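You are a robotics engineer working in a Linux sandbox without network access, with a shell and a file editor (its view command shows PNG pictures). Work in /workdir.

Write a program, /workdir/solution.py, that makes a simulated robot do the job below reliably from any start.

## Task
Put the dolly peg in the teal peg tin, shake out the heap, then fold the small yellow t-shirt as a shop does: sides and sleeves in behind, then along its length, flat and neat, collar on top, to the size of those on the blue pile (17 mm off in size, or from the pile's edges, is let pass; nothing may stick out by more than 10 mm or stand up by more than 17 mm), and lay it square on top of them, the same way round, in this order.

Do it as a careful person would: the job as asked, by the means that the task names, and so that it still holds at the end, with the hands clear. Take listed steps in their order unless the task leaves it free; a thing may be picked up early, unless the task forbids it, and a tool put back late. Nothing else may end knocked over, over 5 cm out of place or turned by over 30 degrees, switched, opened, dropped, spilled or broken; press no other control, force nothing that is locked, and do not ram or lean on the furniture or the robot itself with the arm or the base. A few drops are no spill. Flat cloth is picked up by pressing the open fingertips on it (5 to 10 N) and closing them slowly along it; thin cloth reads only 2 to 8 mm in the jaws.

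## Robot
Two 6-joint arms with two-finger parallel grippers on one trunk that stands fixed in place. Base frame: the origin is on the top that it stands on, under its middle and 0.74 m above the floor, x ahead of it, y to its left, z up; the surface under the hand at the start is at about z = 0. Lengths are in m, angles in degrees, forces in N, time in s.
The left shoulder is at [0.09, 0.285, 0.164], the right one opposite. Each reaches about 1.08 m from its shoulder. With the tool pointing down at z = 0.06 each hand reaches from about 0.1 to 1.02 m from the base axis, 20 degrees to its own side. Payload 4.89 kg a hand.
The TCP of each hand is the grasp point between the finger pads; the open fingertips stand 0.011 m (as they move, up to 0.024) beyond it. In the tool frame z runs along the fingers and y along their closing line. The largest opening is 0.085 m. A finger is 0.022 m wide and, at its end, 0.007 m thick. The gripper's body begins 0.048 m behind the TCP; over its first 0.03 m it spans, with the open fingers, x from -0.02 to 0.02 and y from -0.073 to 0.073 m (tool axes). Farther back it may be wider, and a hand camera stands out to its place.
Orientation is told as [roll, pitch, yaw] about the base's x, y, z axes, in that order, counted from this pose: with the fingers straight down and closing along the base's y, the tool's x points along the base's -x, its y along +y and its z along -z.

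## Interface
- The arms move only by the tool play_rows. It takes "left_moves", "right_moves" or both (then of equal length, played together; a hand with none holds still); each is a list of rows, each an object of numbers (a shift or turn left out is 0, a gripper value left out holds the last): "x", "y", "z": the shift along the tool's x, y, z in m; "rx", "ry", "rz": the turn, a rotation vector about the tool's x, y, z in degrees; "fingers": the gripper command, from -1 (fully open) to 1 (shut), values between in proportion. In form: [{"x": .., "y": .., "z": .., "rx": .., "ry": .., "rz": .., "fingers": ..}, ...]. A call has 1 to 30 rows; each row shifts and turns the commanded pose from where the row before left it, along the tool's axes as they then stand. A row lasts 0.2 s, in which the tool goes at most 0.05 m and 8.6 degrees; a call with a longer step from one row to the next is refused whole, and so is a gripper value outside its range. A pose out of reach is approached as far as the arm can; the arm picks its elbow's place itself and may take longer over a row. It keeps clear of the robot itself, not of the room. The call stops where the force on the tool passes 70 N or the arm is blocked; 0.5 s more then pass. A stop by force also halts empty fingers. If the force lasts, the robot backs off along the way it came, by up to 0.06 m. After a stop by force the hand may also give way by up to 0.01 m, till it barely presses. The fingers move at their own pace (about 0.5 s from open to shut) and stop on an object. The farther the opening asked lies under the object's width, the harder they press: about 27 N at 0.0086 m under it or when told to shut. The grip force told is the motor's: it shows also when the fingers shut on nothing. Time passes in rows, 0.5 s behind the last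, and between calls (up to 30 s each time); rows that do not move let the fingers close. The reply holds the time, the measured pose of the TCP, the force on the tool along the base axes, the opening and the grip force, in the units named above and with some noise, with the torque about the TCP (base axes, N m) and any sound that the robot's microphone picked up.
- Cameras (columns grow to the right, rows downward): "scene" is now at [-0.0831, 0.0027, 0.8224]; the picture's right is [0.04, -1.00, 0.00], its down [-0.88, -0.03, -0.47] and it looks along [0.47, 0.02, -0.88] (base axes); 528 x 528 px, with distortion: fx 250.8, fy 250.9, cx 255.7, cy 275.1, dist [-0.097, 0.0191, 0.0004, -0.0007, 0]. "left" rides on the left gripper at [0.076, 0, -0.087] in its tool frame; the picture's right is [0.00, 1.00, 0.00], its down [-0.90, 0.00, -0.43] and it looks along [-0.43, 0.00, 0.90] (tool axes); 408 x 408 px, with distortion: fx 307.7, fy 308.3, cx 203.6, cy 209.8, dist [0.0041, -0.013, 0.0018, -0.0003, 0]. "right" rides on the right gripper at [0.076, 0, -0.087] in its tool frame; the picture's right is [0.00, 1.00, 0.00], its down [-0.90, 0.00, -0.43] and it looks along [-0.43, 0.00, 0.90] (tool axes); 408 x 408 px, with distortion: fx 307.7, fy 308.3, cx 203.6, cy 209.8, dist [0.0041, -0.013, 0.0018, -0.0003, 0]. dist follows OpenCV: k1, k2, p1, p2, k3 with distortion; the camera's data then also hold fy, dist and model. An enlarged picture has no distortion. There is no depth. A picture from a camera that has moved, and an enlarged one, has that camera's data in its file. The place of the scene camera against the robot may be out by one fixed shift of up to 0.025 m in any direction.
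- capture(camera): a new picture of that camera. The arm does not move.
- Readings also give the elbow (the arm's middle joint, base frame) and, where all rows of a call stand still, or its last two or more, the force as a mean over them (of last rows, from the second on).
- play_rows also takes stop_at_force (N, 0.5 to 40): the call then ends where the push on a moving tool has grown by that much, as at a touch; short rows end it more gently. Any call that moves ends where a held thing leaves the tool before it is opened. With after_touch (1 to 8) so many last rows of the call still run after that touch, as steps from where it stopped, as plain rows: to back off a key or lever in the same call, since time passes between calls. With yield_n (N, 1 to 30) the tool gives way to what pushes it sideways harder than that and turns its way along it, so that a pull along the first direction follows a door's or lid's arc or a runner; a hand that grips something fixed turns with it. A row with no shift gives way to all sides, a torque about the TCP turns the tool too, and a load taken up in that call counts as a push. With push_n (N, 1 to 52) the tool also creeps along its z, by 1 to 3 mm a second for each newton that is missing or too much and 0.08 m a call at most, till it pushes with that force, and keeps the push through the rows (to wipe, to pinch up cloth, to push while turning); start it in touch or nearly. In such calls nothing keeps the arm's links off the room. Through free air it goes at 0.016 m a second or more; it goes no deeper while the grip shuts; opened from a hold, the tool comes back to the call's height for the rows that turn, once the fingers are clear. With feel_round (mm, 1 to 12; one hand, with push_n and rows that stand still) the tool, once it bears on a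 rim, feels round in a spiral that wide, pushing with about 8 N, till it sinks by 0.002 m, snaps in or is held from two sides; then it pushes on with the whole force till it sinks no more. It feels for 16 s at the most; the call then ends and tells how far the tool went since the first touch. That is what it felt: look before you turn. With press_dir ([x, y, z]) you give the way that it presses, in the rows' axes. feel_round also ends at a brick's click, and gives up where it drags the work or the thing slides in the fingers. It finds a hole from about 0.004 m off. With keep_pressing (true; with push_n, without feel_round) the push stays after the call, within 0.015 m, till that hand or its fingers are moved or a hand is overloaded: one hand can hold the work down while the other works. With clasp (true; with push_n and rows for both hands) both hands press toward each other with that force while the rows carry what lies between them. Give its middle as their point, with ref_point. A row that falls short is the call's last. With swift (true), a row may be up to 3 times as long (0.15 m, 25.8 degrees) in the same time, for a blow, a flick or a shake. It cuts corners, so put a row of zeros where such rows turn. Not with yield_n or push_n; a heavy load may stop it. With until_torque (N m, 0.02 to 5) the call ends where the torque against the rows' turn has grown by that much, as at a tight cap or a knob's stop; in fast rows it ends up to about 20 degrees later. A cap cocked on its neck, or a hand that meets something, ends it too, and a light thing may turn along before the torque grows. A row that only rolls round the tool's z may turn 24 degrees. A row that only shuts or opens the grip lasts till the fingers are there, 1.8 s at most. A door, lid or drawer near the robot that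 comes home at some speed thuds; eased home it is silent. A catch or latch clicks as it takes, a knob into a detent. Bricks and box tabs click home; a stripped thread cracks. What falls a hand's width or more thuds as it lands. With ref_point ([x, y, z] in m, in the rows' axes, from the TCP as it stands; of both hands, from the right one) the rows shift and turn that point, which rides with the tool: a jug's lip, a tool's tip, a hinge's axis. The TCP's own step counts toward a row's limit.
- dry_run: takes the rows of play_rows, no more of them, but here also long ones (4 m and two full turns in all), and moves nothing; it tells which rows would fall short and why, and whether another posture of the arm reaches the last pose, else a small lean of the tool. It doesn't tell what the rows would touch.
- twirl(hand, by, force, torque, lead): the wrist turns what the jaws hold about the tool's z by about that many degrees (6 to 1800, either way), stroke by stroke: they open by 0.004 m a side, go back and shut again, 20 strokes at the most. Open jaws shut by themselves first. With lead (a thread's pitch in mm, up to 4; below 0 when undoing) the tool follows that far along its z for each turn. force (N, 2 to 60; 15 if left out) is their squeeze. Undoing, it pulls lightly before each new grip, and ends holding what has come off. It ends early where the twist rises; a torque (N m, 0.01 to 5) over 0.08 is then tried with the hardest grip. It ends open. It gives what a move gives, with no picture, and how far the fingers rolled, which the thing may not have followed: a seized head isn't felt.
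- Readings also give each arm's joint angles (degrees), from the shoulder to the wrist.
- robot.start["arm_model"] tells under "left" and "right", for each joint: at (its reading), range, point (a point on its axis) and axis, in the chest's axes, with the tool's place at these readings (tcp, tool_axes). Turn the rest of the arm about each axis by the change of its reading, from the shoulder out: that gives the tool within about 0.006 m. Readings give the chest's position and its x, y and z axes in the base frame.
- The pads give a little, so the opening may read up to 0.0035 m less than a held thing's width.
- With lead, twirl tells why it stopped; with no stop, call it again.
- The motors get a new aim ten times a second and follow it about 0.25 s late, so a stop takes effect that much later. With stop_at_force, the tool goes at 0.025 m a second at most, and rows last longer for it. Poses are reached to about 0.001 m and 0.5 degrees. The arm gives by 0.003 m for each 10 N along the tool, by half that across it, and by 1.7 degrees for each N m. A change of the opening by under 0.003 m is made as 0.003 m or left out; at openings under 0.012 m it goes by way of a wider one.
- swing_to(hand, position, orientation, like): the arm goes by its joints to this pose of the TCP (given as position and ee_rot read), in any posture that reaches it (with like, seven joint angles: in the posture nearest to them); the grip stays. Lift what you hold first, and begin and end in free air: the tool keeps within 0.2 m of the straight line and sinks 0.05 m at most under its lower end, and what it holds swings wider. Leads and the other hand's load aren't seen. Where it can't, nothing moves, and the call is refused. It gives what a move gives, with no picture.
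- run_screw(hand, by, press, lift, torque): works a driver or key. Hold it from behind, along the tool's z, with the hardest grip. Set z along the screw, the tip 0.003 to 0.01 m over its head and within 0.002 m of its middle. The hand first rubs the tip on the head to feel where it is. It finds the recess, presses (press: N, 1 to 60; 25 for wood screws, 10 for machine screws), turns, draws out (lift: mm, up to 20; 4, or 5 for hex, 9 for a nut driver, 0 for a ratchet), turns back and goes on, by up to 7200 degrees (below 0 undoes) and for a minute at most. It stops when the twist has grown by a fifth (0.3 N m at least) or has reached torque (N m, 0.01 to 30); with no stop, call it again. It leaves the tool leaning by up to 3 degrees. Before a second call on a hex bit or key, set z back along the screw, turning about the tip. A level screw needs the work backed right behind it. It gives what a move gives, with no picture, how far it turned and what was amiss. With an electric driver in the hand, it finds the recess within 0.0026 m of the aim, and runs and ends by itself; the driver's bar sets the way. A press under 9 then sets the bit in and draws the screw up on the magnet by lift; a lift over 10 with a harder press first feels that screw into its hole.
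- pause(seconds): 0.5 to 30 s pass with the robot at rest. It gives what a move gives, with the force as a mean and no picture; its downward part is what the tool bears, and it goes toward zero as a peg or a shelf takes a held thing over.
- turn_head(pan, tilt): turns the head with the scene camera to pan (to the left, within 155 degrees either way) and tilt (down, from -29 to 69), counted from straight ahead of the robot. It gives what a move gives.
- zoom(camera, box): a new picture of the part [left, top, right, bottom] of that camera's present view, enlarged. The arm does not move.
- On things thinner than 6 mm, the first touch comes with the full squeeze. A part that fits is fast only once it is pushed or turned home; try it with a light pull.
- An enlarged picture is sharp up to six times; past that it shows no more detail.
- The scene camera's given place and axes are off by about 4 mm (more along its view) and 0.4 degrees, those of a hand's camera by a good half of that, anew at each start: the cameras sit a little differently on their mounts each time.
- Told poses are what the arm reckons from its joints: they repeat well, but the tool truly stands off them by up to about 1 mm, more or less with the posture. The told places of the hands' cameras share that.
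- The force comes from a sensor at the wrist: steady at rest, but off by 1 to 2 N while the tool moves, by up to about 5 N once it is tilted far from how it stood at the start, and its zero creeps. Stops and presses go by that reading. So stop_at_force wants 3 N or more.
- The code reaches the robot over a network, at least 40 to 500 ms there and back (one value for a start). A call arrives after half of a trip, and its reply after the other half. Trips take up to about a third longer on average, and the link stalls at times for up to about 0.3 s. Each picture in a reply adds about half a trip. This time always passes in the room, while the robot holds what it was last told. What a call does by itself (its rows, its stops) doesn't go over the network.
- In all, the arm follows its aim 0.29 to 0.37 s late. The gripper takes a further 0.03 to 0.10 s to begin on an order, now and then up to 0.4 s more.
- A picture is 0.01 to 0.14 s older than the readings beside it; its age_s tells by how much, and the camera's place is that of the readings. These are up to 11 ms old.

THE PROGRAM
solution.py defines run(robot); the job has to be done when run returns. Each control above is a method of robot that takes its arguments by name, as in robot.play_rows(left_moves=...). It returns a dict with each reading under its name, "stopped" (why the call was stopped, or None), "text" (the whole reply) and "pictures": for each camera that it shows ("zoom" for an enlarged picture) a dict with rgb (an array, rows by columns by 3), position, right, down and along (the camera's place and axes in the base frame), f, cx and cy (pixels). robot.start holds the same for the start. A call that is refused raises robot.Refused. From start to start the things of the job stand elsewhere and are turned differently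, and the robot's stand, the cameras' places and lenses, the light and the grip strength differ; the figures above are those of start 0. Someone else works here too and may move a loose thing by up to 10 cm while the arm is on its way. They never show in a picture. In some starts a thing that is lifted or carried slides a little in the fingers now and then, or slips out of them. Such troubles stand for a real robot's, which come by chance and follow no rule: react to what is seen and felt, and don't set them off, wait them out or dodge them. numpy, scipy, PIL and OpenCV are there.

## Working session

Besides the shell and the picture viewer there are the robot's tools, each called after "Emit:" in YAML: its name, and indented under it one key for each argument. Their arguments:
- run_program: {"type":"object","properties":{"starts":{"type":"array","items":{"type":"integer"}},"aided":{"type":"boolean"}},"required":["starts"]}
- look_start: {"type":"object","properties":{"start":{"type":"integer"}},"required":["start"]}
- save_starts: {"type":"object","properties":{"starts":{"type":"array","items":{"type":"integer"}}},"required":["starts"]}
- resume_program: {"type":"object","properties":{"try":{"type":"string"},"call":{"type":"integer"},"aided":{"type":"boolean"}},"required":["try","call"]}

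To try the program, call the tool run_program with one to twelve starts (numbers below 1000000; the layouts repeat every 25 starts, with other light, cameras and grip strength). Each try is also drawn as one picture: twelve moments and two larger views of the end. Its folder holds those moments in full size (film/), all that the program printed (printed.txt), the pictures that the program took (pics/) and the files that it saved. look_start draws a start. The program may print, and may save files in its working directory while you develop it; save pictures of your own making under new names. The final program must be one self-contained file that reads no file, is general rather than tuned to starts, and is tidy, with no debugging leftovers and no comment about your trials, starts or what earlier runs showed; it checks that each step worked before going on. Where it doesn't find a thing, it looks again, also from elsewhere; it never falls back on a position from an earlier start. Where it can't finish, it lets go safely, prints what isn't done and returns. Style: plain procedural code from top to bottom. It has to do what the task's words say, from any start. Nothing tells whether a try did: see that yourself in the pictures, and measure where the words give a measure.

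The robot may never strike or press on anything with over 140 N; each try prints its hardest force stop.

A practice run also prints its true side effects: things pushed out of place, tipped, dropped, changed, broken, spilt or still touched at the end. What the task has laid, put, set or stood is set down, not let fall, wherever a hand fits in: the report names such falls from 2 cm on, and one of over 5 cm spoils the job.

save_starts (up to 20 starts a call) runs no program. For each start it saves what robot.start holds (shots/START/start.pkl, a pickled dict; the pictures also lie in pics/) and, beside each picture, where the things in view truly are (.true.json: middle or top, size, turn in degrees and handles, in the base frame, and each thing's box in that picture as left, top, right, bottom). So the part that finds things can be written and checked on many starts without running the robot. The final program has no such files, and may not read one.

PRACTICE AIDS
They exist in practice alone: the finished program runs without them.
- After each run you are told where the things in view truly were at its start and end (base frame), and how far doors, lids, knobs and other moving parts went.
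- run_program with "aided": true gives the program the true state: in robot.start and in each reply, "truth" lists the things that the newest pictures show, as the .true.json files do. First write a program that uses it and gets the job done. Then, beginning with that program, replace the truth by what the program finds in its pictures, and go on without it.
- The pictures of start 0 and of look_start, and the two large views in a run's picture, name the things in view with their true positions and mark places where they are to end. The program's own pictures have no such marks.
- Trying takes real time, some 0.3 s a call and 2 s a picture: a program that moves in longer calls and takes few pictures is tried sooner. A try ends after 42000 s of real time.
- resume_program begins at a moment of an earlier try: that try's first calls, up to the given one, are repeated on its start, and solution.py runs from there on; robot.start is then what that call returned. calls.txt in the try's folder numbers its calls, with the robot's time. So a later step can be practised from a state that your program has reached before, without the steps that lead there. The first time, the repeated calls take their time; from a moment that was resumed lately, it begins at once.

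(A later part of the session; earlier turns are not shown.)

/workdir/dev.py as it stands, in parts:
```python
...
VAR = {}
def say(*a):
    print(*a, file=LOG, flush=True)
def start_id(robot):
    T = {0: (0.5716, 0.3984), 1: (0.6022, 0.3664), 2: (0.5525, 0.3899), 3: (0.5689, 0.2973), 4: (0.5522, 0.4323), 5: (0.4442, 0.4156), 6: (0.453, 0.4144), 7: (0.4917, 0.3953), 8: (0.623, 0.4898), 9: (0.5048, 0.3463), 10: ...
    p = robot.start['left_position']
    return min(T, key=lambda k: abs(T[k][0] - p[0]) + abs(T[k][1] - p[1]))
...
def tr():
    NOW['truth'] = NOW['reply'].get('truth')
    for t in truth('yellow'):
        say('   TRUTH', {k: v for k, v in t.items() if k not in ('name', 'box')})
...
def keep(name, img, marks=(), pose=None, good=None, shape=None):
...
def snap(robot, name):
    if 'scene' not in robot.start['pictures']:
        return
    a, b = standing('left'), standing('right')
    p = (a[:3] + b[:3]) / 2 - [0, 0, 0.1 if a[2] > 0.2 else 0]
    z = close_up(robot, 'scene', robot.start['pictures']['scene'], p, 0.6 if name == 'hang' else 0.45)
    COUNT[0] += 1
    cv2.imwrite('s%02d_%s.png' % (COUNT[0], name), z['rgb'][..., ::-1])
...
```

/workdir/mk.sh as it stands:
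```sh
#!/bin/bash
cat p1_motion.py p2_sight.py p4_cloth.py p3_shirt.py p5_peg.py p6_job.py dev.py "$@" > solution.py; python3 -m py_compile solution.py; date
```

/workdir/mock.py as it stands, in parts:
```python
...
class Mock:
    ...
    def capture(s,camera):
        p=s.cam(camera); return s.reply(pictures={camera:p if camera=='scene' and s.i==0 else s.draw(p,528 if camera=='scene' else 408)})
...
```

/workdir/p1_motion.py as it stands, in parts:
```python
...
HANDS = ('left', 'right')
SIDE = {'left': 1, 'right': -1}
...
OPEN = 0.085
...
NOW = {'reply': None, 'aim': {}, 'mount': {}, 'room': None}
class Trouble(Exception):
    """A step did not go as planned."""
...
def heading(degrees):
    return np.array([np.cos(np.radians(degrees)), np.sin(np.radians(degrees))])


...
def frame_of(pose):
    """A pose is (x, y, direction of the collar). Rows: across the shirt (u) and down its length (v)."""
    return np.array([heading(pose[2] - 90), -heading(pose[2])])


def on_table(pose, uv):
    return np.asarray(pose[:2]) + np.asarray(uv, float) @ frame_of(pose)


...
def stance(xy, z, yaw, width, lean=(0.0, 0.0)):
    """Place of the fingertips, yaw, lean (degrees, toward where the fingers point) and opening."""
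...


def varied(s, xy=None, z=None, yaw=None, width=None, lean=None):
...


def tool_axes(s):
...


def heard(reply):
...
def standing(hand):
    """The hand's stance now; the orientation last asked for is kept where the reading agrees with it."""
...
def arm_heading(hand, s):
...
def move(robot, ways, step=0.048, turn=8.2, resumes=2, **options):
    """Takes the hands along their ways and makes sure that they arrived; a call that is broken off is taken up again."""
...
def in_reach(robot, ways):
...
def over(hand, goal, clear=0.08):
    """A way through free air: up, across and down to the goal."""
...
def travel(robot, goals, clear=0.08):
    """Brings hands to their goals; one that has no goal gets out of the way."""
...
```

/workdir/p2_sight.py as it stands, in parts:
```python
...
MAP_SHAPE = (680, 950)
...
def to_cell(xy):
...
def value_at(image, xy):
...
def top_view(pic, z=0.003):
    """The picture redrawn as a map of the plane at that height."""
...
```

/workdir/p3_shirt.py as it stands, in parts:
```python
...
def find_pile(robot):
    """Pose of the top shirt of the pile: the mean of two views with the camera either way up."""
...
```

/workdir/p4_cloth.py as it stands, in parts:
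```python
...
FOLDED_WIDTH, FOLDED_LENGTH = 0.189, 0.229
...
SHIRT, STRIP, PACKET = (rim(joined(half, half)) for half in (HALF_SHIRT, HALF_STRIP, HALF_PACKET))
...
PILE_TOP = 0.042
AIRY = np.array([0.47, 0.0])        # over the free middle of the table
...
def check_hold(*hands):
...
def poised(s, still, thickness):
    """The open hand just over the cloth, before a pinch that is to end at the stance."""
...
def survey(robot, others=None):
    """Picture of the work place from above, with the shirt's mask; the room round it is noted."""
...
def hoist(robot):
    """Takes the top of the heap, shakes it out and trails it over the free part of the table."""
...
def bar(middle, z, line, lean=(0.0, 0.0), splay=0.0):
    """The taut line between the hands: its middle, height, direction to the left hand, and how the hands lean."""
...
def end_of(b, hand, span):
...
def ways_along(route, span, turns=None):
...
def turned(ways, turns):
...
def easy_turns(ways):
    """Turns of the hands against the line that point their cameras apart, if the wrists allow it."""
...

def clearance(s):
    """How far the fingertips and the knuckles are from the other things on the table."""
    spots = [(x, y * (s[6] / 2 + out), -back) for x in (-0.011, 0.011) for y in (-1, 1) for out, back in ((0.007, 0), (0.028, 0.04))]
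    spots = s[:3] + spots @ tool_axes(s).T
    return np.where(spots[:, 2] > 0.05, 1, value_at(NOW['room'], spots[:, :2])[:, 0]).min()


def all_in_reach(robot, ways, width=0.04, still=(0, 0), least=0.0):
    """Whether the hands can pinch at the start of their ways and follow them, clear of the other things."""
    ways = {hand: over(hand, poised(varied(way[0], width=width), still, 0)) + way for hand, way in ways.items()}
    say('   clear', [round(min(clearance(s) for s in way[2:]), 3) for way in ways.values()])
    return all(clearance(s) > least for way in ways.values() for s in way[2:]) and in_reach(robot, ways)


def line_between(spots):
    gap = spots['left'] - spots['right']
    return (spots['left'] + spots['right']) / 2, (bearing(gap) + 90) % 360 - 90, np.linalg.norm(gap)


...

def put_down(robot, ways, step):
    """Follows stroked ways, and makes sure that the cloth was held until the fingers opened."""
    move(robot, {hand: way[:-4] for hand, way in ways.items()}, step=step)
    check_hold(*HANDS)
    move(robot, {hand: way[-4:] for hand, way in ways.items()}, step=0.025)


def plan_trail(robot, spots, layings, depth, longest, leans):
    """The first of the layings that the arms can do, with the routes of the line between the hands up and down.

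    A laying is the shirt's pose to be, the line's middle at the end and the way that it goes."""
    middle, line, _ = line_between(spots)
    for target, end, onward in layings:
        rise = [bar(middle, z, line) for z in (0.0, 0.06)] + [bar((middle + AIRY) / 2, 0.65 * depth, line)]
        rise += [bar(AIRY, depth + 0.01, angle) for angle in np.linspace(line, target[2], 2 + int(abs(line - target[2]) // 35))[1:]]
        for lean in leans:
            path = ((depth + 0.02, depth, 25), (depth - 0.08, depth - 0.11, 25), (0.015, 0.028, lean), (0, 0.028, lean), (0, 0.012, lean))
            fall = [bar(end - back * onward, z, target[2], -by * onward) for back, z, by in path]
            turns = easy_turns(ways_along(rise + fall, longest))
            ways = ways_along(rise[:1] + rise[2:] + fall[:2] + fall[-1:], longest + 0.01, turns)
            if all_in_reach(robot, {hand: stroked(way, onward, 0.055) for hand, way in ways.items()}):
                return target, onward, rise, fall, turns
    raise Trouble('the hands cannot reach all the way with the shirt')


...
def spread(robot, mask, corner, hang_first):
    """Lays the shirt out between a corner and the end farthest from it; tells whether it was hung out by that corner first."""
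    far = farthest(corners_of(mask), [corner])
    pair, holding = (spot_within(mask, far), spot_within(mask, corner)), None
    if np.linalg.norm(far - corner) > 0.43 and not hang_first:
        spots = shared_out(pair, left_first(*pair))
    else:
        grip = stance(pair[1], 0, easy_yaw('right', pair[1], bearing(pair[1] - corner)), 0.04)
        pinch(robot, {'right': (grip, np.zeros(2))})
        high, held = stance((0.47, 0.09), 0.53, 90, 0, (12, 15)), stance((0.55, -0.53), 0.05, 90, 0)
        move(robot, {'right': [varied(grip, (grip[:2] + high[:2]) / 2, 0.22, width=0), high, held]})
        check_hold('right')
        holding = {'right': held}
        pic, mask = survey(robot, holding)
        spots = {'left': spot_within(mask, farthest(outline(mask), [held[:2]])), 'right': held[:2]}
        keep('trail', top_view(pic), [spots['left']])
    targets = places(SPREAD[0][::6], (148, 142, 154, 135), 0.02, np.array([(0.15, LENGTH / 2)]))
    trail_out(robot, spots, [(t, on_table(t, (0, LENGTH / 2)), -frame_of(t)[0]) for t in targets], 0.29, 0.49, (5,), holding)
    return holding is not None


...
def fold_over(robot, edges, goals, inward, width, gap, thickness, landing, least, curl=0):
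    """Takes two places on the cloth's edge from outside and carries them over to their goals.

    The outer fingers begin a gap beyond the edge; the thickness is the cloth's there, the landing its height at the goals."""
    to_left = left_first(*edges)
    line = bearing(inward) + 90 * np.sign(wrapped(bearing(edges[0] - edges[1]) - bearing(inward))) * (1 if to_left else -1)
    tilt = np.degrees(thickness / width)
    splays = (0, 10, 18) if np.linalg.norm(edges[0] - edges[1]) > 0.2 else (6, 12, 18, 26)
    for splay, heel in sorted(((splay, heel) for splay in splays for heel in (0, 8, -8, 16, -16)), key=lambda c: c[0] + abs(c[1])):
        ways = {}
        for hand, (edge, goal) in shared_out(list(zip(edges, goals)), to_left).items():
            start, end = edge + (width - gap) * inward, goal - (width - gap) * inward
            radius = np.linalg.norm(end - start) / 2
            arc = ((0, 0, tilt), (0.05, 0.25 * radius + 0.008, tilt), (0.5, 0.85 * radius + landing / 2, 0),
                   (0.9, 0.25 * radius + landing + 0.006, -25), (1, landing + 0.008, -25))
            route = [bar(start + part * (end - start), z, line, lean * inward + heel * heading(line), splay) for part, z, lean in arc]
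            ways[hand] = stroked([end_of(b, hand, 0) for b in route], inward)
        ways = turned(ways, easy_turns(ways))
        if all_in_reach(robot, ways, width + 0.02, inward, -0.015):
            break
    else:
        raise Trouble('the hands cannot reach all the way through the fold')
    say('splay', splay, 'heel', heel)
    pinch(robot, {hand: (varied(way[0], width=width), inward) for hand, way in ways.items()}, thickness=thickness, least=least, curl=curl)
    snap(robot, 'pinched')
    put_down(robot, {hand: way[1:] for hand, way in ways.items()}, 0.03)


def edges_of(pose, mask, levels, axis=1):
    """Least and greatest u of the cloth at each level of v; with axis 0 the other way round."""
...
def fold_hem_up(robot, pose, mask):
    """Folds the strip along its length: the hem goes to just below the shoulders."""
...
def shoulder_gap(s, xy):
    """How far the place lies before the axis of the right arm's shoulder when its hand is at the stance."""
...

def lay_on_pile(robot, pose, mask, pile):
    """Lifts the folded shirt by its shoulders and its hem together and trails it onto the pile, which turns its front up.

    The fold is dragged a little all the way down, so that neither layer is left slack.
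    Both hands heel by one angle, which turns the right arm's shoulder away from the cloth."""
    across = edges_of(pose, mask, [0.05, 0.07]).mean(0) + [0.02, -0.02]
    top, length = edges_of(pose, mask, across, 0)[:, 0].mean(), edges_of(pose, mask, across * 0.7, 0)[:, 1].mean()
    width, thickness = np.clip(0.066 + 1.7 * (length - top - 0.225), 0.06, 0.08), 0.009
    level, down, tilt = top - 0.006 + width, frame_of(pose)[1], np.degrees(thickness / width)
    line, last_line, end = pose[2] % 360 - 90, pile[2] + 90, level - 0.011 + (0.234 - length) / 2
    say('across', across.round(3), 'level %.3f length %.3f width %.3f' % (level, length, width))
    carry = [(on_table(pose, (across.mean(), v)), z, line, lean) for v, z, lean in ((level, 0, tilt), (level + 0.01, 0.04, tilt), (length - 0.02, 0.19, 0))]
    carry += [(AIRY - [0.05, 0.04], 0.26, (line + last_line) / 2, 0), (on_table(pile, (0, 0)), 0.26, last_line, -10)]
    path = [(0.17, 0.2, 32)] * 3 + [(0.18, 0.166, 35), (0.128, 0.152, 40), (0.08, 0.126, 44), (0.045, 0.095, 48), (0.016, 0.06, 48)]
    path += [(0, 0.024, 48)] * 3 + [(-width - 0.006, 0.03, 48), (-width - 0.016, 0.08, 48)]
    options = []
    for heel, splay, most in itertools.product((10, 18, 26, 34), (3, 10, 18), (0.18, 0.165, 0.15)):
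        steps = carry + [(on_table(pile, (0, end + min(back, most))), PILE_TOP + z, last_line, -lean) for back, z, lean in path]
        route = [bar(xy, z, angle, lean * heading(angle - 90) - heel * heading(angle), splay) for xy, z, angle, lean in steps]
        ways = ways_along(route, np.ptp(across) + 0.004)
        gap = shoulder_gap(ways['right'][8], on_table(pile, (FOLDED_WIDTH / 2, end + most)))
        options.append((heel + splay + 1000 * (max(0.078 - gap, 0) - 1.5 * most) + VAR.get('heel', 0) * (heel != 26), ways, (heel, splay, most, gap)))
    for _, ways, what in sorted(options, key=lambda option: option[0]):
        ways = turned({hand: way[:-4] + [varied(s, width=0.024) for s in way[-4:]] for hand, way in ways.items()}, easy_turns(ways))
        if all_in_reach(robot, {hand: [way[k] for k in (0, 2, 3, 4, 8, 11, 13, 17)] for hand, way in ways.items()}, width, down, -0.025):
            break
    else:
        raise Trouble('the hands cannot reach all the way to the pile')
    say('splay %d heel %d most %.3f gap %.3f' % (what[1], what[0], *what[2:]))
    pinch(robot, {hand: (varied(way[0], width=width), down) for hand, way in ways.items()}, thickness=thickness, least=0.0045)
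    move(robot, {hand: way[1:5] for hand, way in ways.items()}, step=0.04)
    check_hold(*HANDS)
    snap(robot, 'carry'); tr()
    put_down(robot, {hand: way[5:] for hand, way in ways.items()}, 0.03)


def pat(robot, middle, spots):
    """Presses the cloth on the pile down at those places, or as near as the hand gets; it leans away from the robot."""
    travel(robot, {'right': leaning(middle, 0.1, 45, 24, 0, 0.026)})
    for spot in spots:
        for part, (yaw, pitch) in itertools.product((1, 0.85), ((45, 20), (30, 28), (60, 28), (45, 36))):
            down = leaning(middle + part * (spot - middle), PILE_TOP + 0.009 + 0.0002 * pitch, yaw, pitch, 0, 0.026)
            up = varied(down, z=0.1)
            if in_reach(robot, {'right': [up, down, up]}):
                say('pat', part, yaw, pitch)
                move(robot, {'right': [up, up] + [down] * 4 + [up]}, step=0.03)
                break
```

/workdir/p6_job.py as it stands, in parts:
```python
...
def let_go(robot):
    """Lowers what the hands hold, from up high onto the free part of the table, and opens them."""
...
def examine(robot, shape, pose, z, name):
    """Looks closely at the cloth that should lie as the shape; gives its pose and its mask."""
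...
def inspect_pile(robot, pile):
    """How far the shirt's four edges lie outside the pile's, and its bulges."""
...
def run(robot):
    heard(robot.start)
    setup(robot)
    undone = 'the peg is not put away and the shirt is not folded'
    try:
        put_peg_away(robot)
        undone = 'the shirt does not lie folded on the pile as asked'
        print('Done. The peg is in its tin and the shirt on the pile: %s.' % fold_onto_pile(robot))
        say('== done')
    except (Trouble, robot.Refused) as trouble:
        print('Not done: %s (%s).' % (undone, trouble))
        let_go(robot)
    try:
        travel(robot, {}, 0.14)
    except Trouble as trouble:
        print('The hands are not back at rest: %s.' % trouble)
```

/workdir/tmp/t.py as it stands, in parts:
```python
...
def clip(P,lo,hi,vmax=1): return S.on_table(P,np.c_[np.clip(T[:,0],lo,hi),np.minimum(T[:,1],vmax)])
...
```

```bash
cd /workdir && mkdir -p old/v36 && cp p*.py dev.py old/v36/ && python3 - <<'EOF'
s=open('p4_cloth.py').read()
def rep(a,b,n=1):
    global s
    assert s.count(a)>=1,a
    s=s.replace(a,b)
i,j=s.index('def clearance'),s.index('def line_between')
s=s[:i]+'''def clearance(s):
    """How far the fingers and the camera are from the other things on the table, as far as they are low enough to meet them."""
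    jaws = [(x, y * (s[6] / 2 + out), -back) for x in (-0.011, 0.011) for y in (-1, 1) for out, back in ((0.007, 0), (0.02, 0.04), (0.03, 0.06))]
    spots = s[:3] + np.array(jaws + [(0.105, y, -0.085) for y in (-0.025, 0.025)]) @ tool_axes(s).T
    room = np.where(spots[:, 2] > 0.048, 1, value_at(NOW['room'], spots[:, :2])[:, 0])
    return room.min() if spots[-2:, 2].min() > 0.008 else -1


def all_in_reach(robot, ways, width=0.04, still=(0, 0)):
    """Whether the hands can pinch at the start of their ways and follow them, clear of the other things."""
    ways = {hand: over(hand, poised(varied(way[0], width=width), still, 0)) + way for hand, way in ways.items()}
    say('   clear', [round(min(clearance(s) for s in way[2:]), 3) for way in ways.values()])
    return all(clearance(s) > -0.009 for way in ways.values() for s in way[2:]) and in_reach(robot, ways)


'''+s[j:]
rep("width + 0.02, inward, -0.015)","width + 0.016, inward)")
i,j=s.index('def put_down'),s.index('def plan_trail')
s=s[:i]+'''def put_down(robot, ways, step):
    """Follows ways that end with open fingers, and makes sure that the cloth was held until they opened."""
    held = sum(s[6] == 0 for s in ways['left'])
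    move(robot, {hand: way[:held] for hand, way in ways.items()}, step=step)
    check_hold(*HANDS)
    if VAR.get('film') and ways['left'][-1][6] == 0.024:
        for k in range(held, len(ways['left'])):
            snap(robot, 'release')
            move(robot, {hand: way[k:k + 1] for hand, way in ways.items()}, step=0.025)
        return snap(robot, 'release')
    move(robot, {hand: way[held:] for hand, way in ways.items()}, step=0.025)


'''+s[j:]
rep('''        high, held = stance((0.47, 0.09), 0.53, 90, 0, (12, 15)), stance((0.55, -0.53), 0.05, 90, 0)
        move(robot, {'right': [varied(grip, (grip[:2] + high[:2]) / 2, 0.22, width=0), high, held]})''',
'''        high, held = stance((0.47, 0.09), 0.53, 90, 0, (12, 15)), stance((0.55, -0.53), 0.05, 90, 0)
        move(robot, {'right': [varied(grip, (grip[:2] + high[:2]) / 2, 0.22, width=0), high, varied(high, (0.515, 0.03), 0.5), held]})''')
i,j=s.index('def lay_on_pile'),s.index('def pat(')
s=s[:i]+'''def lay_on_pile(robot, pose, mask, pile):
    """Lifts the folded shirt by its shoulders and its hem together and trails it onto the pile, which turns its front up.

    The fold is dragged a little all the way down, so that neither layer is left slack, and the shoulders are stroked out.
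    While they are far back the hands heel over, which turns the right arm's shoulder away from the hanging cloth."""
    across = edges_of(pose, mask, [0.05, 0.07]).mean(0) + [0.02, -0.02]
    top, length = edges_of(pose, mask, across, 0)[:, 0].mean(), edges_of(pose, mask, across * 0.7, 0)[:, 1].mean()
    width, thickness = np.clip(0.066 + 1.7 * (length - top - 0.225), 0.062, 0.08), 0.009
    level, down, tilt = top - 0.006 + width, frame_of(pose)[1], np.degrees(thickness / width)
    line, last_line, end = pose[2] % 360 - 90, pile[2] + 90, level - 0.011 + (0.234 - length) / 2
    say('across', across.round(3), 'level %.3f length %.3f width %.3f' % (level, length, width))
    carry = [(on_table(pose, (across.mean(), v)), z, line, lean, 0)
             for v, z, lean in ((level, 0, tilt), (level + 0.01, 0.04, tilt), (length - 0.02, 0.19, 0))]
    carry += [(AIRY - [0.05, 0.04], 0.26, (line + last_line) / 2, 0, 0), (on_table(pile, (0, 0)), 0.26, last_line, -10, 0.6)]
    path = [(0.17, 0.2, 32, 1)] * 3 + [(0.18, 0.166, 35, 1), (0.128, 0.152, 40, 0.8), (0.08, 0.126, 44, 0.4), (0.045, 0.095, 48, 0),
                                      (0.016, 0.06, 48, 0), (0, 0.024, 48, 0)]
    stroke = [(0, 0.024, 48, 0)] * 2 + [(-0.02, 0.021, 36, 0), (-width - 0.004, 0.014, 20, 0), (-width - 0.014, 0.07, 20, 0)]
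    options = []
    for heel, splay, most in itertools.product((0, 10, 18, 26, 34), (6, 12, 18), (0.18, 0.165, 0.15)):
        steps = carry + [(on_table(pile, (0, end + min(back, most))), PILE_TOP + z, last_line, -lean, part) for back, z, lean, part in path + stroke]
        route = [bar(xy, z, angle, lean * heading(angle - 90) - part * heel * heading(angle), splay) for xy, z, angle, lean, part in steps]
        ways = ways_along(route, np.ptp(across) + 0.004)
        for hand, way in ways.items():
            way[-5:] = [varied(end_of(b, hand, np.ptp(across) + more), width=0.024) for b, more in zip(route[-5:], (0.004, 0.004, 0.006, 0.012, 0.012))]
        gap = shoulder_gap(ways['right'][8], on_table(pile, (FOLDED_WIDTH / 2, end + most)))
        options.append((heel + splay + 1000 * (max(0.078 - gap, 0) - 1.5 * most) + VAR.get('heel', 0) * (heel != 26), ways, (heel, splay, most, gap)))
    for _, ways, what in sorted(options, key=lambda option: option[0]):
        ways = turned(ways, easy_turns(ways))
        if all_in_reach(robot, {hand: [way[k] for k in (0, 2, 3, 4, 8, 10, 13, 18)] for hand, way in ways.items()}, width + 0.016, down):
            break
    else:
        raise Trouble('the hands cannot reach all the way to the pile')
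    say('splay %d heel %d most %.3f gap %.3f' % (what[1], what[0], *what[2:]))
    pinch(robot, {hand: (varied(way[0], width=width), down) for hand, way in ways.items()}, thickness=thickness, least=0.0045)
    move(robot, {hand: way[1:5] for hand, way in ways.items()}, step=0.04)
    check_hold(*HANDS)
    snap(robot, 'carry'); tr()
    put_down(robot, {hand: way[5:] for hand, way in ways.items()}, 0.03)


'''+s[j:]
open('p4_cloth.py','w').write(s)
s=open('p6_job.py').read()
rep("travel(robot, {}, 0.14)","travel(robot, {hand: stance((0.5, 0.22 * SIDE[hand]), 0.3, 0, OPEN) for hand in HANDS}, 0.14)")
open('p6_job.py','w').write(s)
s=open('dev.py').read()
rep("0.6 if name == 'hang' else 0.45)","{'hang': 0.6, 'release': 0.3}.get(name, 0.45))")
open('dev.py','w').write(s)
EOF
cat > ghost.py <<'EOF'

class Stop(Exception):
    pass
def pinch(*a, **k):
    raise Stop()
def run(robot):
    heard(robot.start)
    say('key', start_id(robot))
    NOW['room'] = np.ones(MAP_SHAPE + (2,))
    pile = find_pile(robot)
    say('== pile', pile.round(4))
    for pose in ((0.321, 0.194, 125.3), (0.284, 0.178, 130), (0.34, 0.21, 121), (0.37, 0.21, 115), (0.25, 0.2, 145)):
        pose = np.array(pose)
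        m = np.zeros(MAP_SHAPE, np.uint8)
        cv2.fillPoly(m, [np.round(to_cell(on_table(pose, PACKET[0] * [0.98, 1.04])))[:, ::-1].astype(np.int32)], 1)
        try:
            lay_on_pile(robot, pose, m > 0, pile)
        except Stop:
            pass
        except Trouble as t:
            say('TROUBLE', t)
    travel(robot, {'right': stance((0.45, -0.05), 0.2, 90, 0)})
    high, held = stance((0.47, 0.09), 0.53, 90, 0, (12, 15)), stance((0.55, -0.53), 0.05, 90, 0)
    in_reach(robot, {'right': [high, varied(high, (0.515, 0.03), 0.5), held]})
    travel(robot, {hand: stance((0.5, 0.22 * SIDE[hand]), 0.3, 0, OPEN) for hand in HANDS}, 0.14)
    say(arm_heading('right', standing('right')))
EOF
./mk.sh ghost.py
```

```text
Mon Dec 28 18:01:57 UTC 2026
```

Emit:
run_program:
  starts: [4,15,14]
  aided: true

```text
start 4: the program ran to its end; ended at 23 s after 16 calls; force stops 0; side effects: none; picture: runs/037_start4/film.png
truly, at the start (base frame, m): dolly peg middle [0.031, -0.103, 0.008], turned -40.0 degrees; tin top [0.012, -0.235, 0.004], turned -90.0 degrees; small yellow t-shirt middle [0.165, 0.209, 0.033], its own corners (two of the hem, then the upper outer ends) [[0.097, 0.209, 0.001], [0.156, 0.211, 0.001], [0.199, 0.11, 0.001], [0.11, 0.287, 0.001]], the middle of its top edge [0.254, 0.203, 0.008], 19% lying open; ironing basket middle [0.464, 0.404, 0.023], turned 2.0 degrees
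truly, at the end (base frame, m): dolly peg middle [0.031, -0.103, 0.008], turned -40.0 degrees; tin top [0.012, -0.235, 0.004], turned -90.0 degrees; small yellow t-shirt middle [0.165, 0.209, 0.033], its own corners (two of the hem, then the upper outer ends) [[0.097, 0.209, 0.001], [0.156, 0.211, 0.001], [0.199, 0.11, 0.001], [0.11, 0.287, 0.001]], the middle of its top edge [0.254, 0.203, 0.008], 19% lying open; ironing basket middle [0.464, 0.404, 0.023], turned 2.0 degrees; folded blue t-shirt middle [0.219, -0.237, 0.031], turned -95.0 degrees; folded blue t-shirt middle [0.229, -0.239, 0.01], turned -97.0 degrees

start 15: the program ran to its end; ended at 22 s after 16 calls; force stops 0; side effects: none; picture: runs/037_start15/film.png
truly, at the start (base frame, m): dolly peg middle [0.024, -0.11, 0.008], turned -22.0 degrees; tin top [0.021, -0.227, 0.004], turned -99.0 degrees; small yellow t-shirt middle [0.155, 0.191, 0.033], its own corners (two of the hem, then the upper outer ends) [[0.223, 0.191, 0.001], [0.164, 0.189, 0.001], [0.121, 0.29, 0.001], [0.21, 0.113, 0.001]], the middle of its top edge [0.066, 0.197, 0.008], 19% lying open; ironing basket middle [0.525, 0.413, 0.023], turned 0.0 degrees; folded blue t-shirt middle [0.222, -0.232, 0.031], turned -89.0 degrees; folded blue t-shirt middle [0.232, -0.228, 0.01], turned -92.0 degrees
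truly, at the end (base frame, m): dolly peg middle [0.024, -0.11, 0.008], turned -22.0 degrees; tin top [0.021, -0.227, 0.004], turned -99.0 degrees; small yellow t-shirt middle [0.155, 0.191, 0.033], its own corners (two of the hem, then the upper outer ends) [[0.223, 0.191, 0.001], [0.164, 0.189, 0.001], [0.121, 0.29, 0.001], [0.21, 0.113, 0.001]], the middle of its top edge [0.066, 0.197, 0.008], 19% lying open; ironing basket middle [0.525, 0.413, 0.023], turned 0.0 degrees; folded blue t-shirt middle [0.222, -0.232, 0.031], turned -89.0 degrees; folded blue t-shirt middle [0.232, -0.228, 0.01], turned -92.0 degrees

start 14: the program ran to its end; ended at 24 s after 16 calls; force stops 0; side effects: none; picture: runs/037_start14/film.png
truly, at the start (base frame, m): dolly peg middle [0.025, -0.089, 0.008], turned -4.0 degrees; tin top [0.012, -0.235, 0.004], turned -85.0 degrees; small yellow t-shirt middle [0.165, 0.209, 0.033], its own corners (two of the hem, then the upper outer ends) [[0.097, 0.209, 0.001], [0.156, 0.211, 0.001], [0.199, 0.11, 0.001], [0.11, 0.287, 0.001]], the middle of its top edge [0.254, 0.203, 0.008], 19% lying open; ironing basket middle [0.51, 0.394, 0.023], turned 0.0 degrees
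truly, at the end (base frame, m): dolly peg middle [0.025, -0.089, 0.008], turned -4.0 degrees; tin top [0.012, -0.235, 0.004], turned -85.0 degrees; small yellow t-shirt middle [0.165, 0.209, 0.033], its own corners (two of the hem, then the upper outer ends) [[0.097, 0.209, 0.001], [0.156, 0.211, 0.001], [0.199, 0.11, 0.001], [0.11, 0.287, 0.001]], the middle of its top edge [0.254, 0.203, 0.008], 19% lying open; ironing basket middle [0.51, 0.394, 0.023], turned 0.0 degrees; folded blue t-shirt middle [0.221, -0.18, 0.031], turned -82.0 degrees; folded blue t-shirt middle [0.232, -0.17, 0.01], turned -85.0 degrees
```

```bash
cd /workdir && for s in 4 15 14; do echo "#### $s"; grep -E "== pile|splay|TROUBLE|dry|^[-0-9]" runs/037_start$s/log.txt | cut -c1-150; done
```

```text
#### 4
== pile [ 0.3292 -0.245  -5.6325]
   dry: every row is in reach
splay 6 heel 34 most 0.180 gap 0.068
   dry: every row is in reach
splay 6 heel 34 most 0.180 gap 0.068
   dry: every row is in reach
splay 6 heel 34 most 0.180 gap 0.068
   dry: every row is in reach
splay 6 heel 34 most 0.180 gap 0.068
   dry: every row is in reach
splay 6 heel 34 most 0.180 gap 0.068
   dry: every row is in reach
9.188666533707698
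#### 15
== pile [ 0.3346 -0.2286  0.5077]
   dry: every row is in reach
splay 6 heel 34 most 0.180 gap 0.078
   dry: every row is in reach
splay 6 heel 34 most 0.180 gap 0.077
   dry: every row is in reach
splay 6 heel 34 most 0.180 gap 0.078
   dry: every row is in reach
splay 6 heel 34 most 0.180 gap 0.077
   dry: every row is in reach
splay 6 heel 34 most 0.180 gap 0.078
   dry: every row is in reach
9.184499427574302
#### 14
== pile [ 0.3349 -0.1622  7.6846]
   dry: every row is in reach
splay 6 heel 10 most 0.180 gap 0.085
   dry: every row is in reach
splay 6 heel 10 most 0.180 gap 0.085
   dry: every row is in reach
splay 6 heel 10 most 0.180 gap 0.086
   dry: every row is in reach
splay 6 heel 10 most 0.180 gap 0.085
   dry: every row is in reach
splay 6 heel 10 most 0.180 gap 0.086
   dry: every row is in reach
9.150478492570215
```

```bash
cd /workdir && sed -i 's/(heel != 26)/(heel != 34)/' p4_cloth.py && cat > r.py <<'EOF'
PILE = np.array([0.3344, -0.1891, 9.7433])
def run(robot):
    heard(robot.start)
    NOW['room'] = np.ones(MAP_SHAPE + (2,))
    VAR.update(heel=100, film=1)
    try:
        robot.start['pictures']['scene'] = heard(robot.capture(camera='scene'))['pictures']['scene']
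        pose, mask = examine(robot, STRIP, np.array([0.321, 0.191, 126.744]), 0.008, 'strip')
        fold_hem_up(robot, pose, mask)
        pose, mask = examine(robot, PACKET, pose, 0.014, 'packet')
        lay_on_pile(robot, pose, mask, PILE)
        say(inspect_pile(robot, PILE))
        let_go(robot)
        hoist(robot)
        pic, mask = survey(robot)
        keep('after', top_view(pic))
    except Exception:
        say(traceback.format_exc()); print('CRASH')
EOF
./mk.sh r.py
```

```text
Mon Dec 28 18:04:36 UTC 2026
```

Emit:
resume_program:
  try: "029_start11"
  call: 104
  aided: true

```text
start 11: the program ran to its end; ended at 312 s after 53 calls; force stops 0; side effects: none; picture: runs/038_start11/film.png
truly, at the start (base frame, m): dolly peg middle [0.028, -0.091, 0.008], turned -29.0 degrees; tin top [0.032, -0.237, 0.004], turned -86.0 degrees; small yellow t-shirt middle [0.155, 0.191, 0.033], its own corners (two of the hem, then the upper outer ends) [[0.223, 0.191, 0.001], [0.164, 0.189, 0.001], [0.121, 0.29, 0.001], [0.21, 0.113, 0.001]], the middle of its top edge [0.066, 0.197, 0.008], 19% lying open; ironing basket middle [0.522, 0.419, 0.023], turned -8.0 degrees; folded blue t-shirt middle [0.223, -0.207, 0.031], turned -80.0 degrees; folded blue t-shirt middle [0.234, -0.195, 0.01], turned -83.0 degrees
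truly, at the end (base frame, m): dolly peg middle [0.027, -0.239, 0.012], turned 94.0 degrees; tin top [0.032, -0.237, 0.004], turned -86.0 degrees; small yellow t-shirt middle [0.509, -0.023, 0.021], its own corners (two of the hem, then the upper outer ends) [[0.462, -0.156, 0.002], [0.502, -0.22, 0.01], [0.573, -0.051, 0.004], [0.497, -0.056, 0.001]], the middle of its top edge [0.58, 0.113, 0.002], 29% lying open; folded blue t-shirt middle [0.223, -0.207, 0.031], turned -80.0 degrees; folded blue t-shirt middle [0.234, -0.195, 0.01], turned -83.0 degrees
```

```bash
cd /workdir; sed -n '/SEEN packet/,$p' runs/038_start11/log.txt | grep -v -E "^KEEP|TRUTH" | cut -c1-200; python3 tmp/tr.py 038 packet,end; python3 - <<'EOF'
import cv2,glob,numpy as np
fs=sorted(glob.glob('runs/038_start11/s*_carry.png'))+sorted(glob.glob('runs/038_start11/s*_release.png'))+sorted(glob.glob('runs/038_start11/z*_end.png'))+sorted(glob.glob('runs/038_start11/v*_after.png'))
ims=[cv2.resize(cv2.imread(f),(500,500)) for f in fs]
while len(ims)%3: ims.append(ims[0]*0)
cv2.imwrite('tmp/a.png',np.vstack([np.hstack(ims[i:i+3]) for i in range(0,len(ims),3)]))
EOF
```

```text
SEEN packet score 0 misfit 0.009 off [ 0.007 -0.002] -3.5
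PROFILE packet [0.327, 0.193, 123.285] lo [-92. -91. -90. -90. -91.  nan  nan  nan  nan  nan] hi [91. 91. 92. 91. 90. nan nan nan nan nan] v -6.0 235.0
across [-0.072  0.071] level 0.070 length 0.234 width 0.068
   clear [np.float64(1.0), np.float64(1.0)]
   dry: every row is in reach
splay 6 heel 34 most 0.180 gap 0.100
  t=250.4 (83571) l [0.407, 0.2067, 0.0349] [8, -6, -148] w=0.0684 F=[-0.9, -0.1, 0.5] r [0.2826, 0.1242, 0.0336] [-8, -6, 34] w=0.0681 F=[0.4, -0.1, 1.0] 
  t=253.9 (83651) l [0.4279, 0.1763, 0.0297] [8, -6, -148] w=0.0081 F=[-0.5, -2.1, 9.0] r [0.3027, 0.0945, 0.0299] [-8, -6, 34] w=0.0087 F=[1.1, -0.3, 8.5] 
  t=254.8 (83679) l [0.426, 0.1791, 0.0329] [8, -6, -148] w=0.0075 F=[-0.9, -0.6, 2.8] r [0.2993, 0.0945, 0.0332] [-8, -6, 34] w=0.0084 F=[2.2, -0.3, 3.6] 
GRIP 0 0.0045 [('left', np.float64(0.068), 0.0075), ('right', np.float64(0.068), 0.0084)]
  t=259.3 (83784) l [0.3239, -0.1049, 0.2852] [-11, -26, -76] w=0.0063 F=[-1.1, -0.9, -0.4] r [0.3472, -0.2563, 0.2837] [10, 14, 102] w=0.0075 F=[-0.2, 1.1, 0.5] 
  t=264.6 (83928) l [0.2798, -0.1215, 0.0833] [-48, -4, -76] w=0.0063 F=[-1.1, -0.9, 0.3] r [0.3069, -0.2711, 0.0821] [48, -4, 95] w=0.0075 F=[-2.9, 1.1, 1.2] 
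  t=266.3 (83969) l [0.2806, -0.1207, 0.0822] [-48, -4, -76] w=0.0243 F=[-1.1, -0.4, 0.6] r [0.3056, -0.2713, 0.0822] [48, -4, 95] w=0.0243 F=[-2.6, 0.8, 1.4] 
  t=267.4 (83992) l [0.2798, -0.1215, 0.0825] [-48, -4, -76] w=0.0243 F=[-0.6, -0.2, 0.5] r [0.3067, -0.2721, 0.0834] [48, -4, 95] w=0.0243 F=[-3.1, 0.9, 1.4] 
  t=268.6 (84021) l [0.2972, -0.1176, 0.0819] [-36, -5, -77] w=0.0243 F=[-1.6, 0.0, 0.0] r [0.3221, -0.269, 0.083] [36, -5, 96] w=0.0243 F=[-2.3, 0.2, 0.9] 
  t=269.9 (84049) l [0.3413, -0.106, 0.0784] [-20, -6, -78] w=0.0243 F=[-1.5, -0.1, 0.0] r [0.3687, -0.2652, 0.0778] [20, -6, 98] w=0.0243 F=[-0.8, 0.7, 0.4] 
  t=271.4 (84069) l [0.3512, -0.1047, 0.1356] [-20, -6, -78] w=0.0243 F=[-1.1, -0.6, -0.2] r [0.3777, -0.2632, 0.135] [20, -6, 98] w=0.0243 F=[-0.7, 0.9, -0.2] 
  t=275.3 (84078) l [0.4218, 0.4804, 0.2721] [0, 0, 0] w=0.0849 F=[-0.5, -0.3, -0.6] r [0.2725, -0.2078, 0.3359] [0, 15, 0] w=0.0852 F=[-0.4, 0.5, -0.3] 
  t=277.3 (84083) l [0.4208, 0.4794, 0.272] [0, 0, 0] w=0.0849 F=[-0.4, -0.1, -0.3] r [0.2714, -0.3086, 0.3367] [0, 15, 0] w=0.0852 F=[-0.6, 0.2, 0.0] 
SEEN end score 0 misfit 0.016 off [0. 0.] 0.0
PROFILE end [0.334, -0.189, 9.743] lo [-92. -90. -86. -83. -81.  nan  nan  nan  nan  nan] hi [ 91.  94.  99. 102. 103.  nan  nan  nan  nan  nan] v -4.0 232.0
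BLUE 0.0000 misfit 0.016
RELIEF end [0.030 0.011] 3
(array([-0.00143119,  0.00381915,  0.00939782,  0.00324148]), np.float64(0.010999999999999992), [array([ 0.123 , -0.1695]), array([ 0.159 , -0.1515]), array([ 0.198 , -0.1425])])
  t=281.9 (84094) l [0.1911, 0.1714, 0.4266] [0, 7, 0] w=0.0849 F=[-0.2, 0.3, -0.7] r [0.4197, -0.4806, 0.2728] [0, 0, 0] w=0.0852 F=[-0.1, -1.0, 0.1] 
  t=284.4 (84100) l [0.4124, -0.0012, 0.4228] [0, 7, 0] w=0.0849 F=[-1.1, 0.0, -0.1] r [0.4207, -0.4804, 0.2729] [0, 0, 0] w=0.0852 F=[0.5, -0.4, -0.1] 
HEAP [ 0.27  -0.213]
  t=288.0 (84109) l [0.4197, 0.4796, 0.2721] [0, 0, 0] w=0.0849 F=[-1.0, -0.9, -0.2] r [0.2708, -0.2118, 0.1226] [0, 0, 0] w=0.0405 F=[-0.3, -0.2, -0.2] 
  t=289.9 (84112) r [0.2702, -0.2137, 0.093] [0, 0, 0] w=0.0405 F=[0.3, -0.1, -0.4] 
  t=291.0 (84118) r [0.2704, -0.2126, 0.0929] [0, 0, 0] w=0.0000 F=[0.2, -0.1, -0.3] 
  t=292.4 (84136) r [0.2696, -0.2125, 0.0751] [0, 0, 0] w=0.0399 F=[0.2, 0.3, 0.8] 
  t=298.1 (84273) r [0.2699, -0.2131, 0.0755] [0, 0, 0] w=0.0039 F=[0.5, -1.8, 2.6] 
  t=301.6 (84328) r [0.5291, -0.3011, 0.4926] [0, 0, 0] w=0.0039 F=[0.1, 0.3, -1.0] 
  t=304.0 (84360) r [0.5297, -0.2997, 0.4932] [0, 0, 0] w=0.0039 F=[0.5, -0.1, -0.6] 
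  t=308.1 (84415) r [0.5218, 0.1398, 0.0354] [0, 0, 0] w=0.0495 F=[-0.2, 0.4, -0.2] 
  t=312.2 (84432) l [0.3214, 0.0011, 0.5482] [0, -3, 0] w=0.0849 F=[-0.6, 0.1, 0.1] r [0.4178, -0.4803, 0.2721] [0, 0, 0] w=0.0852 F=[0.2, 0.7, -0.3] 
11 packet neck [2, -1, 2] corners [[-87, 4, 2], [89, 7, 5], [-90, 228, 6], [85, 224, 20]] hem [[-18, 54, 15], [32, 53, 21]] top 39 ctr [0, 127, 12]
11 end neck [-2, 5, 2] corners [[-92, 22, 13], [90, 18, 26], [-84, 221, 11], [102, 221, 9]] hem [[-42, 41, 9], [20, 53, 9]] top 37 ctr [4, 124, 12]
```

View /workdir/tmp/a.png

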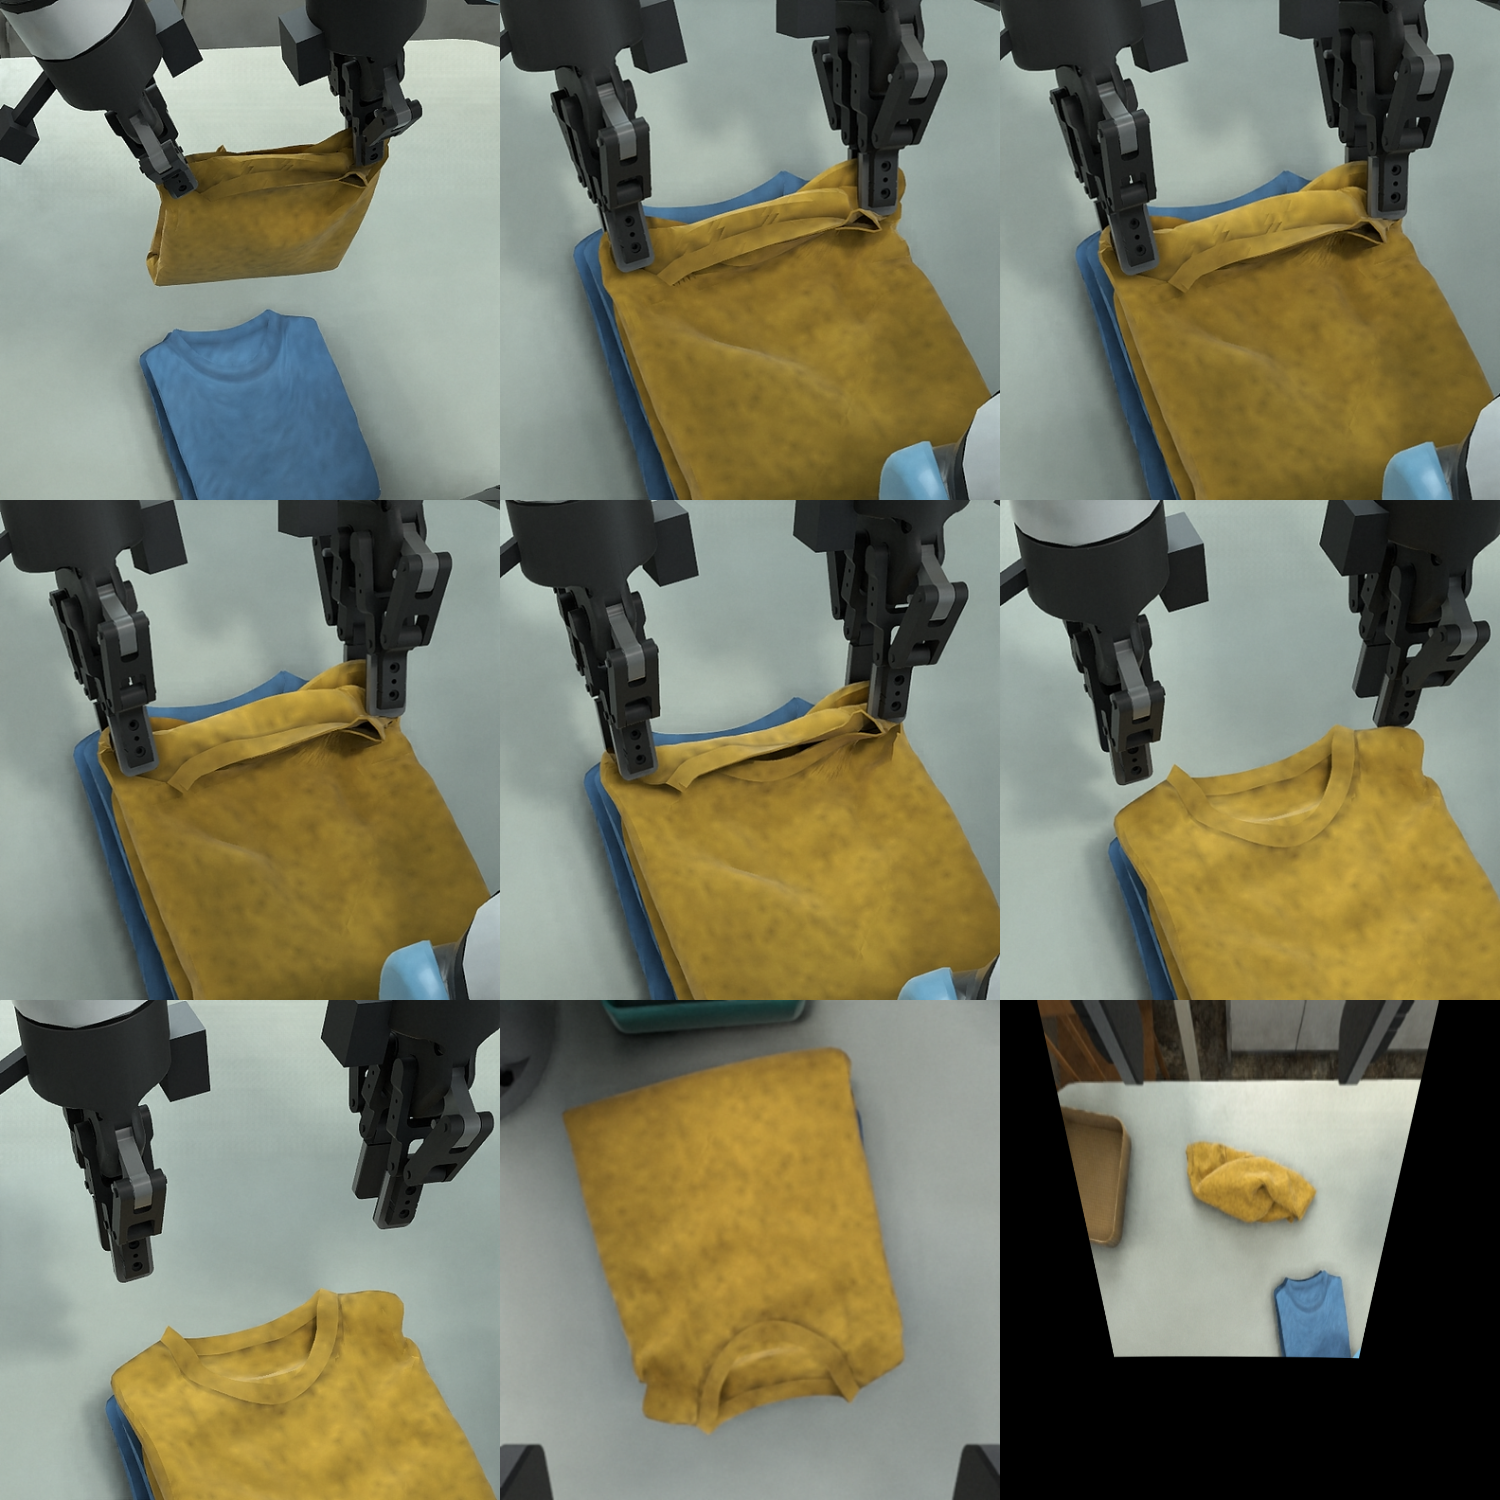

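```bash
cd /workdir && cat tmp/tr.py; for s in 12 13 16 17 19 21 22 23; do echo $s $(grep -h "^PILE" runs/036_start$s/log.txt | tail -1 | cut -c1-70) $(grep -h MEASURE runs/036_start$s/log.txt); done
```

```text
import sys,os,glob,pickle,re,ast; sys.path.insert(0,'/workdir'); os.chdir('/workdir')
import numpy as np
num=lambda d:int(d.split('start')[-1].split('_')[0])
def H(a): return np.array([np.cos(np.radians(a)),np.sin(np.radians(a))])
def show(t,o,c,z0):
    F=np.array([H(c-90),-H(c)])
    f=lambda p:np.round(1000*np.r_[(np.array(p[:2])-o)@F.T,p[2]-z0]).astype(int).tolist()
    cs=sorted([f(p) for p in t['corners']],key=lambda p:(p[1]>120,p[0]))
    return 'neck %s corners %s hem %s top %d ctr %s'%(f(t['neck']),cs,sorted(f(p) for p in t['own_corners'][:2]),round(1000*(t['top_z']-z0)),f(t['centre']))
for d in sorted(glob.glob(f'runs/{sys.argv[1]}_*'),key=num):
    L=open(d+'/log.txt').read()
    for f in sorted(glob.glob(d+'/d*.pkl')):
        name=f.split('_')[-1][:-4]
        if name not in sys.argv[2].split(','): continue
        T=pickle.load(open(f,'rb'))['truth']; t=[t for t in T if 'yellow' in t['name']][0]
        if 'end' in name:
            b=max([t for t in T if 'blue' in t['name']],key=lambda t:t['centre'][2]); c=b['yaw']+90
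            print(num(d),name,show(t,np.array(b['centre'][:2])+0.1145*H(c),c,0.042))
        else:
            p=ast.literal_eval(re.findall(r'PROFILE %s (\[[^\]]+\])'%name,L)[-1])
            print(num(d),name,show(t,np.array(p[:2]),p[2],0))
12 PILE [ 0.3366 -0.1919 0.6903] [ 0.001 0.0017 -0.3037] 0.78525425772 MEASURE [ 0. -3. 1. -2.] 0.007
13 PILE [ 3.371000e-01 -1.729000e-01 3.591417e+02] [-0.0002 -0.0072 0.0 MEASURE [ 1. 1. 3. -4.] 0.01
16 PILE [ 3.362000e-01 -1.904000e-01 3.600266e+02] [-0.0031 0.0022 0.1 MEASURE [ -4. -11. 11. -1.] 0.007
17 PILE [ 0.3276 -0.1927 3.1 ] [-0.001 0.0036 -0.3728] 0.74576266809 MEASURE [-6. -6. 1. 3.] 0.008
19 PILE [ 3.391000e-01 -2.454000e-01 3.590964e+02] [-0.0003 0.0013 0.2 MEASURE [ 3. -2. -1. 2.] 0.007
21 PILE [ 3.297000e-01 -2.020000e-01 3.585626e+02] [ 0.0022 -0.0012 0.0 MEASURE [ 3. -5. -7. -2.] 0.006
22 PILE [ 0.3436 -0.2254 7.66 ] [-0.0058 -0.0026 0.0654] 0.81329926040 MEASURE [ 3. -3. 1. -3.] 0.006
23 PILE [ 3.279000e-01 -2.123000e-01 3.580697e+02] [0.0039 0.0006 0.2127 MEASURE [ 3. -3. -6. -2.] 0.009
```

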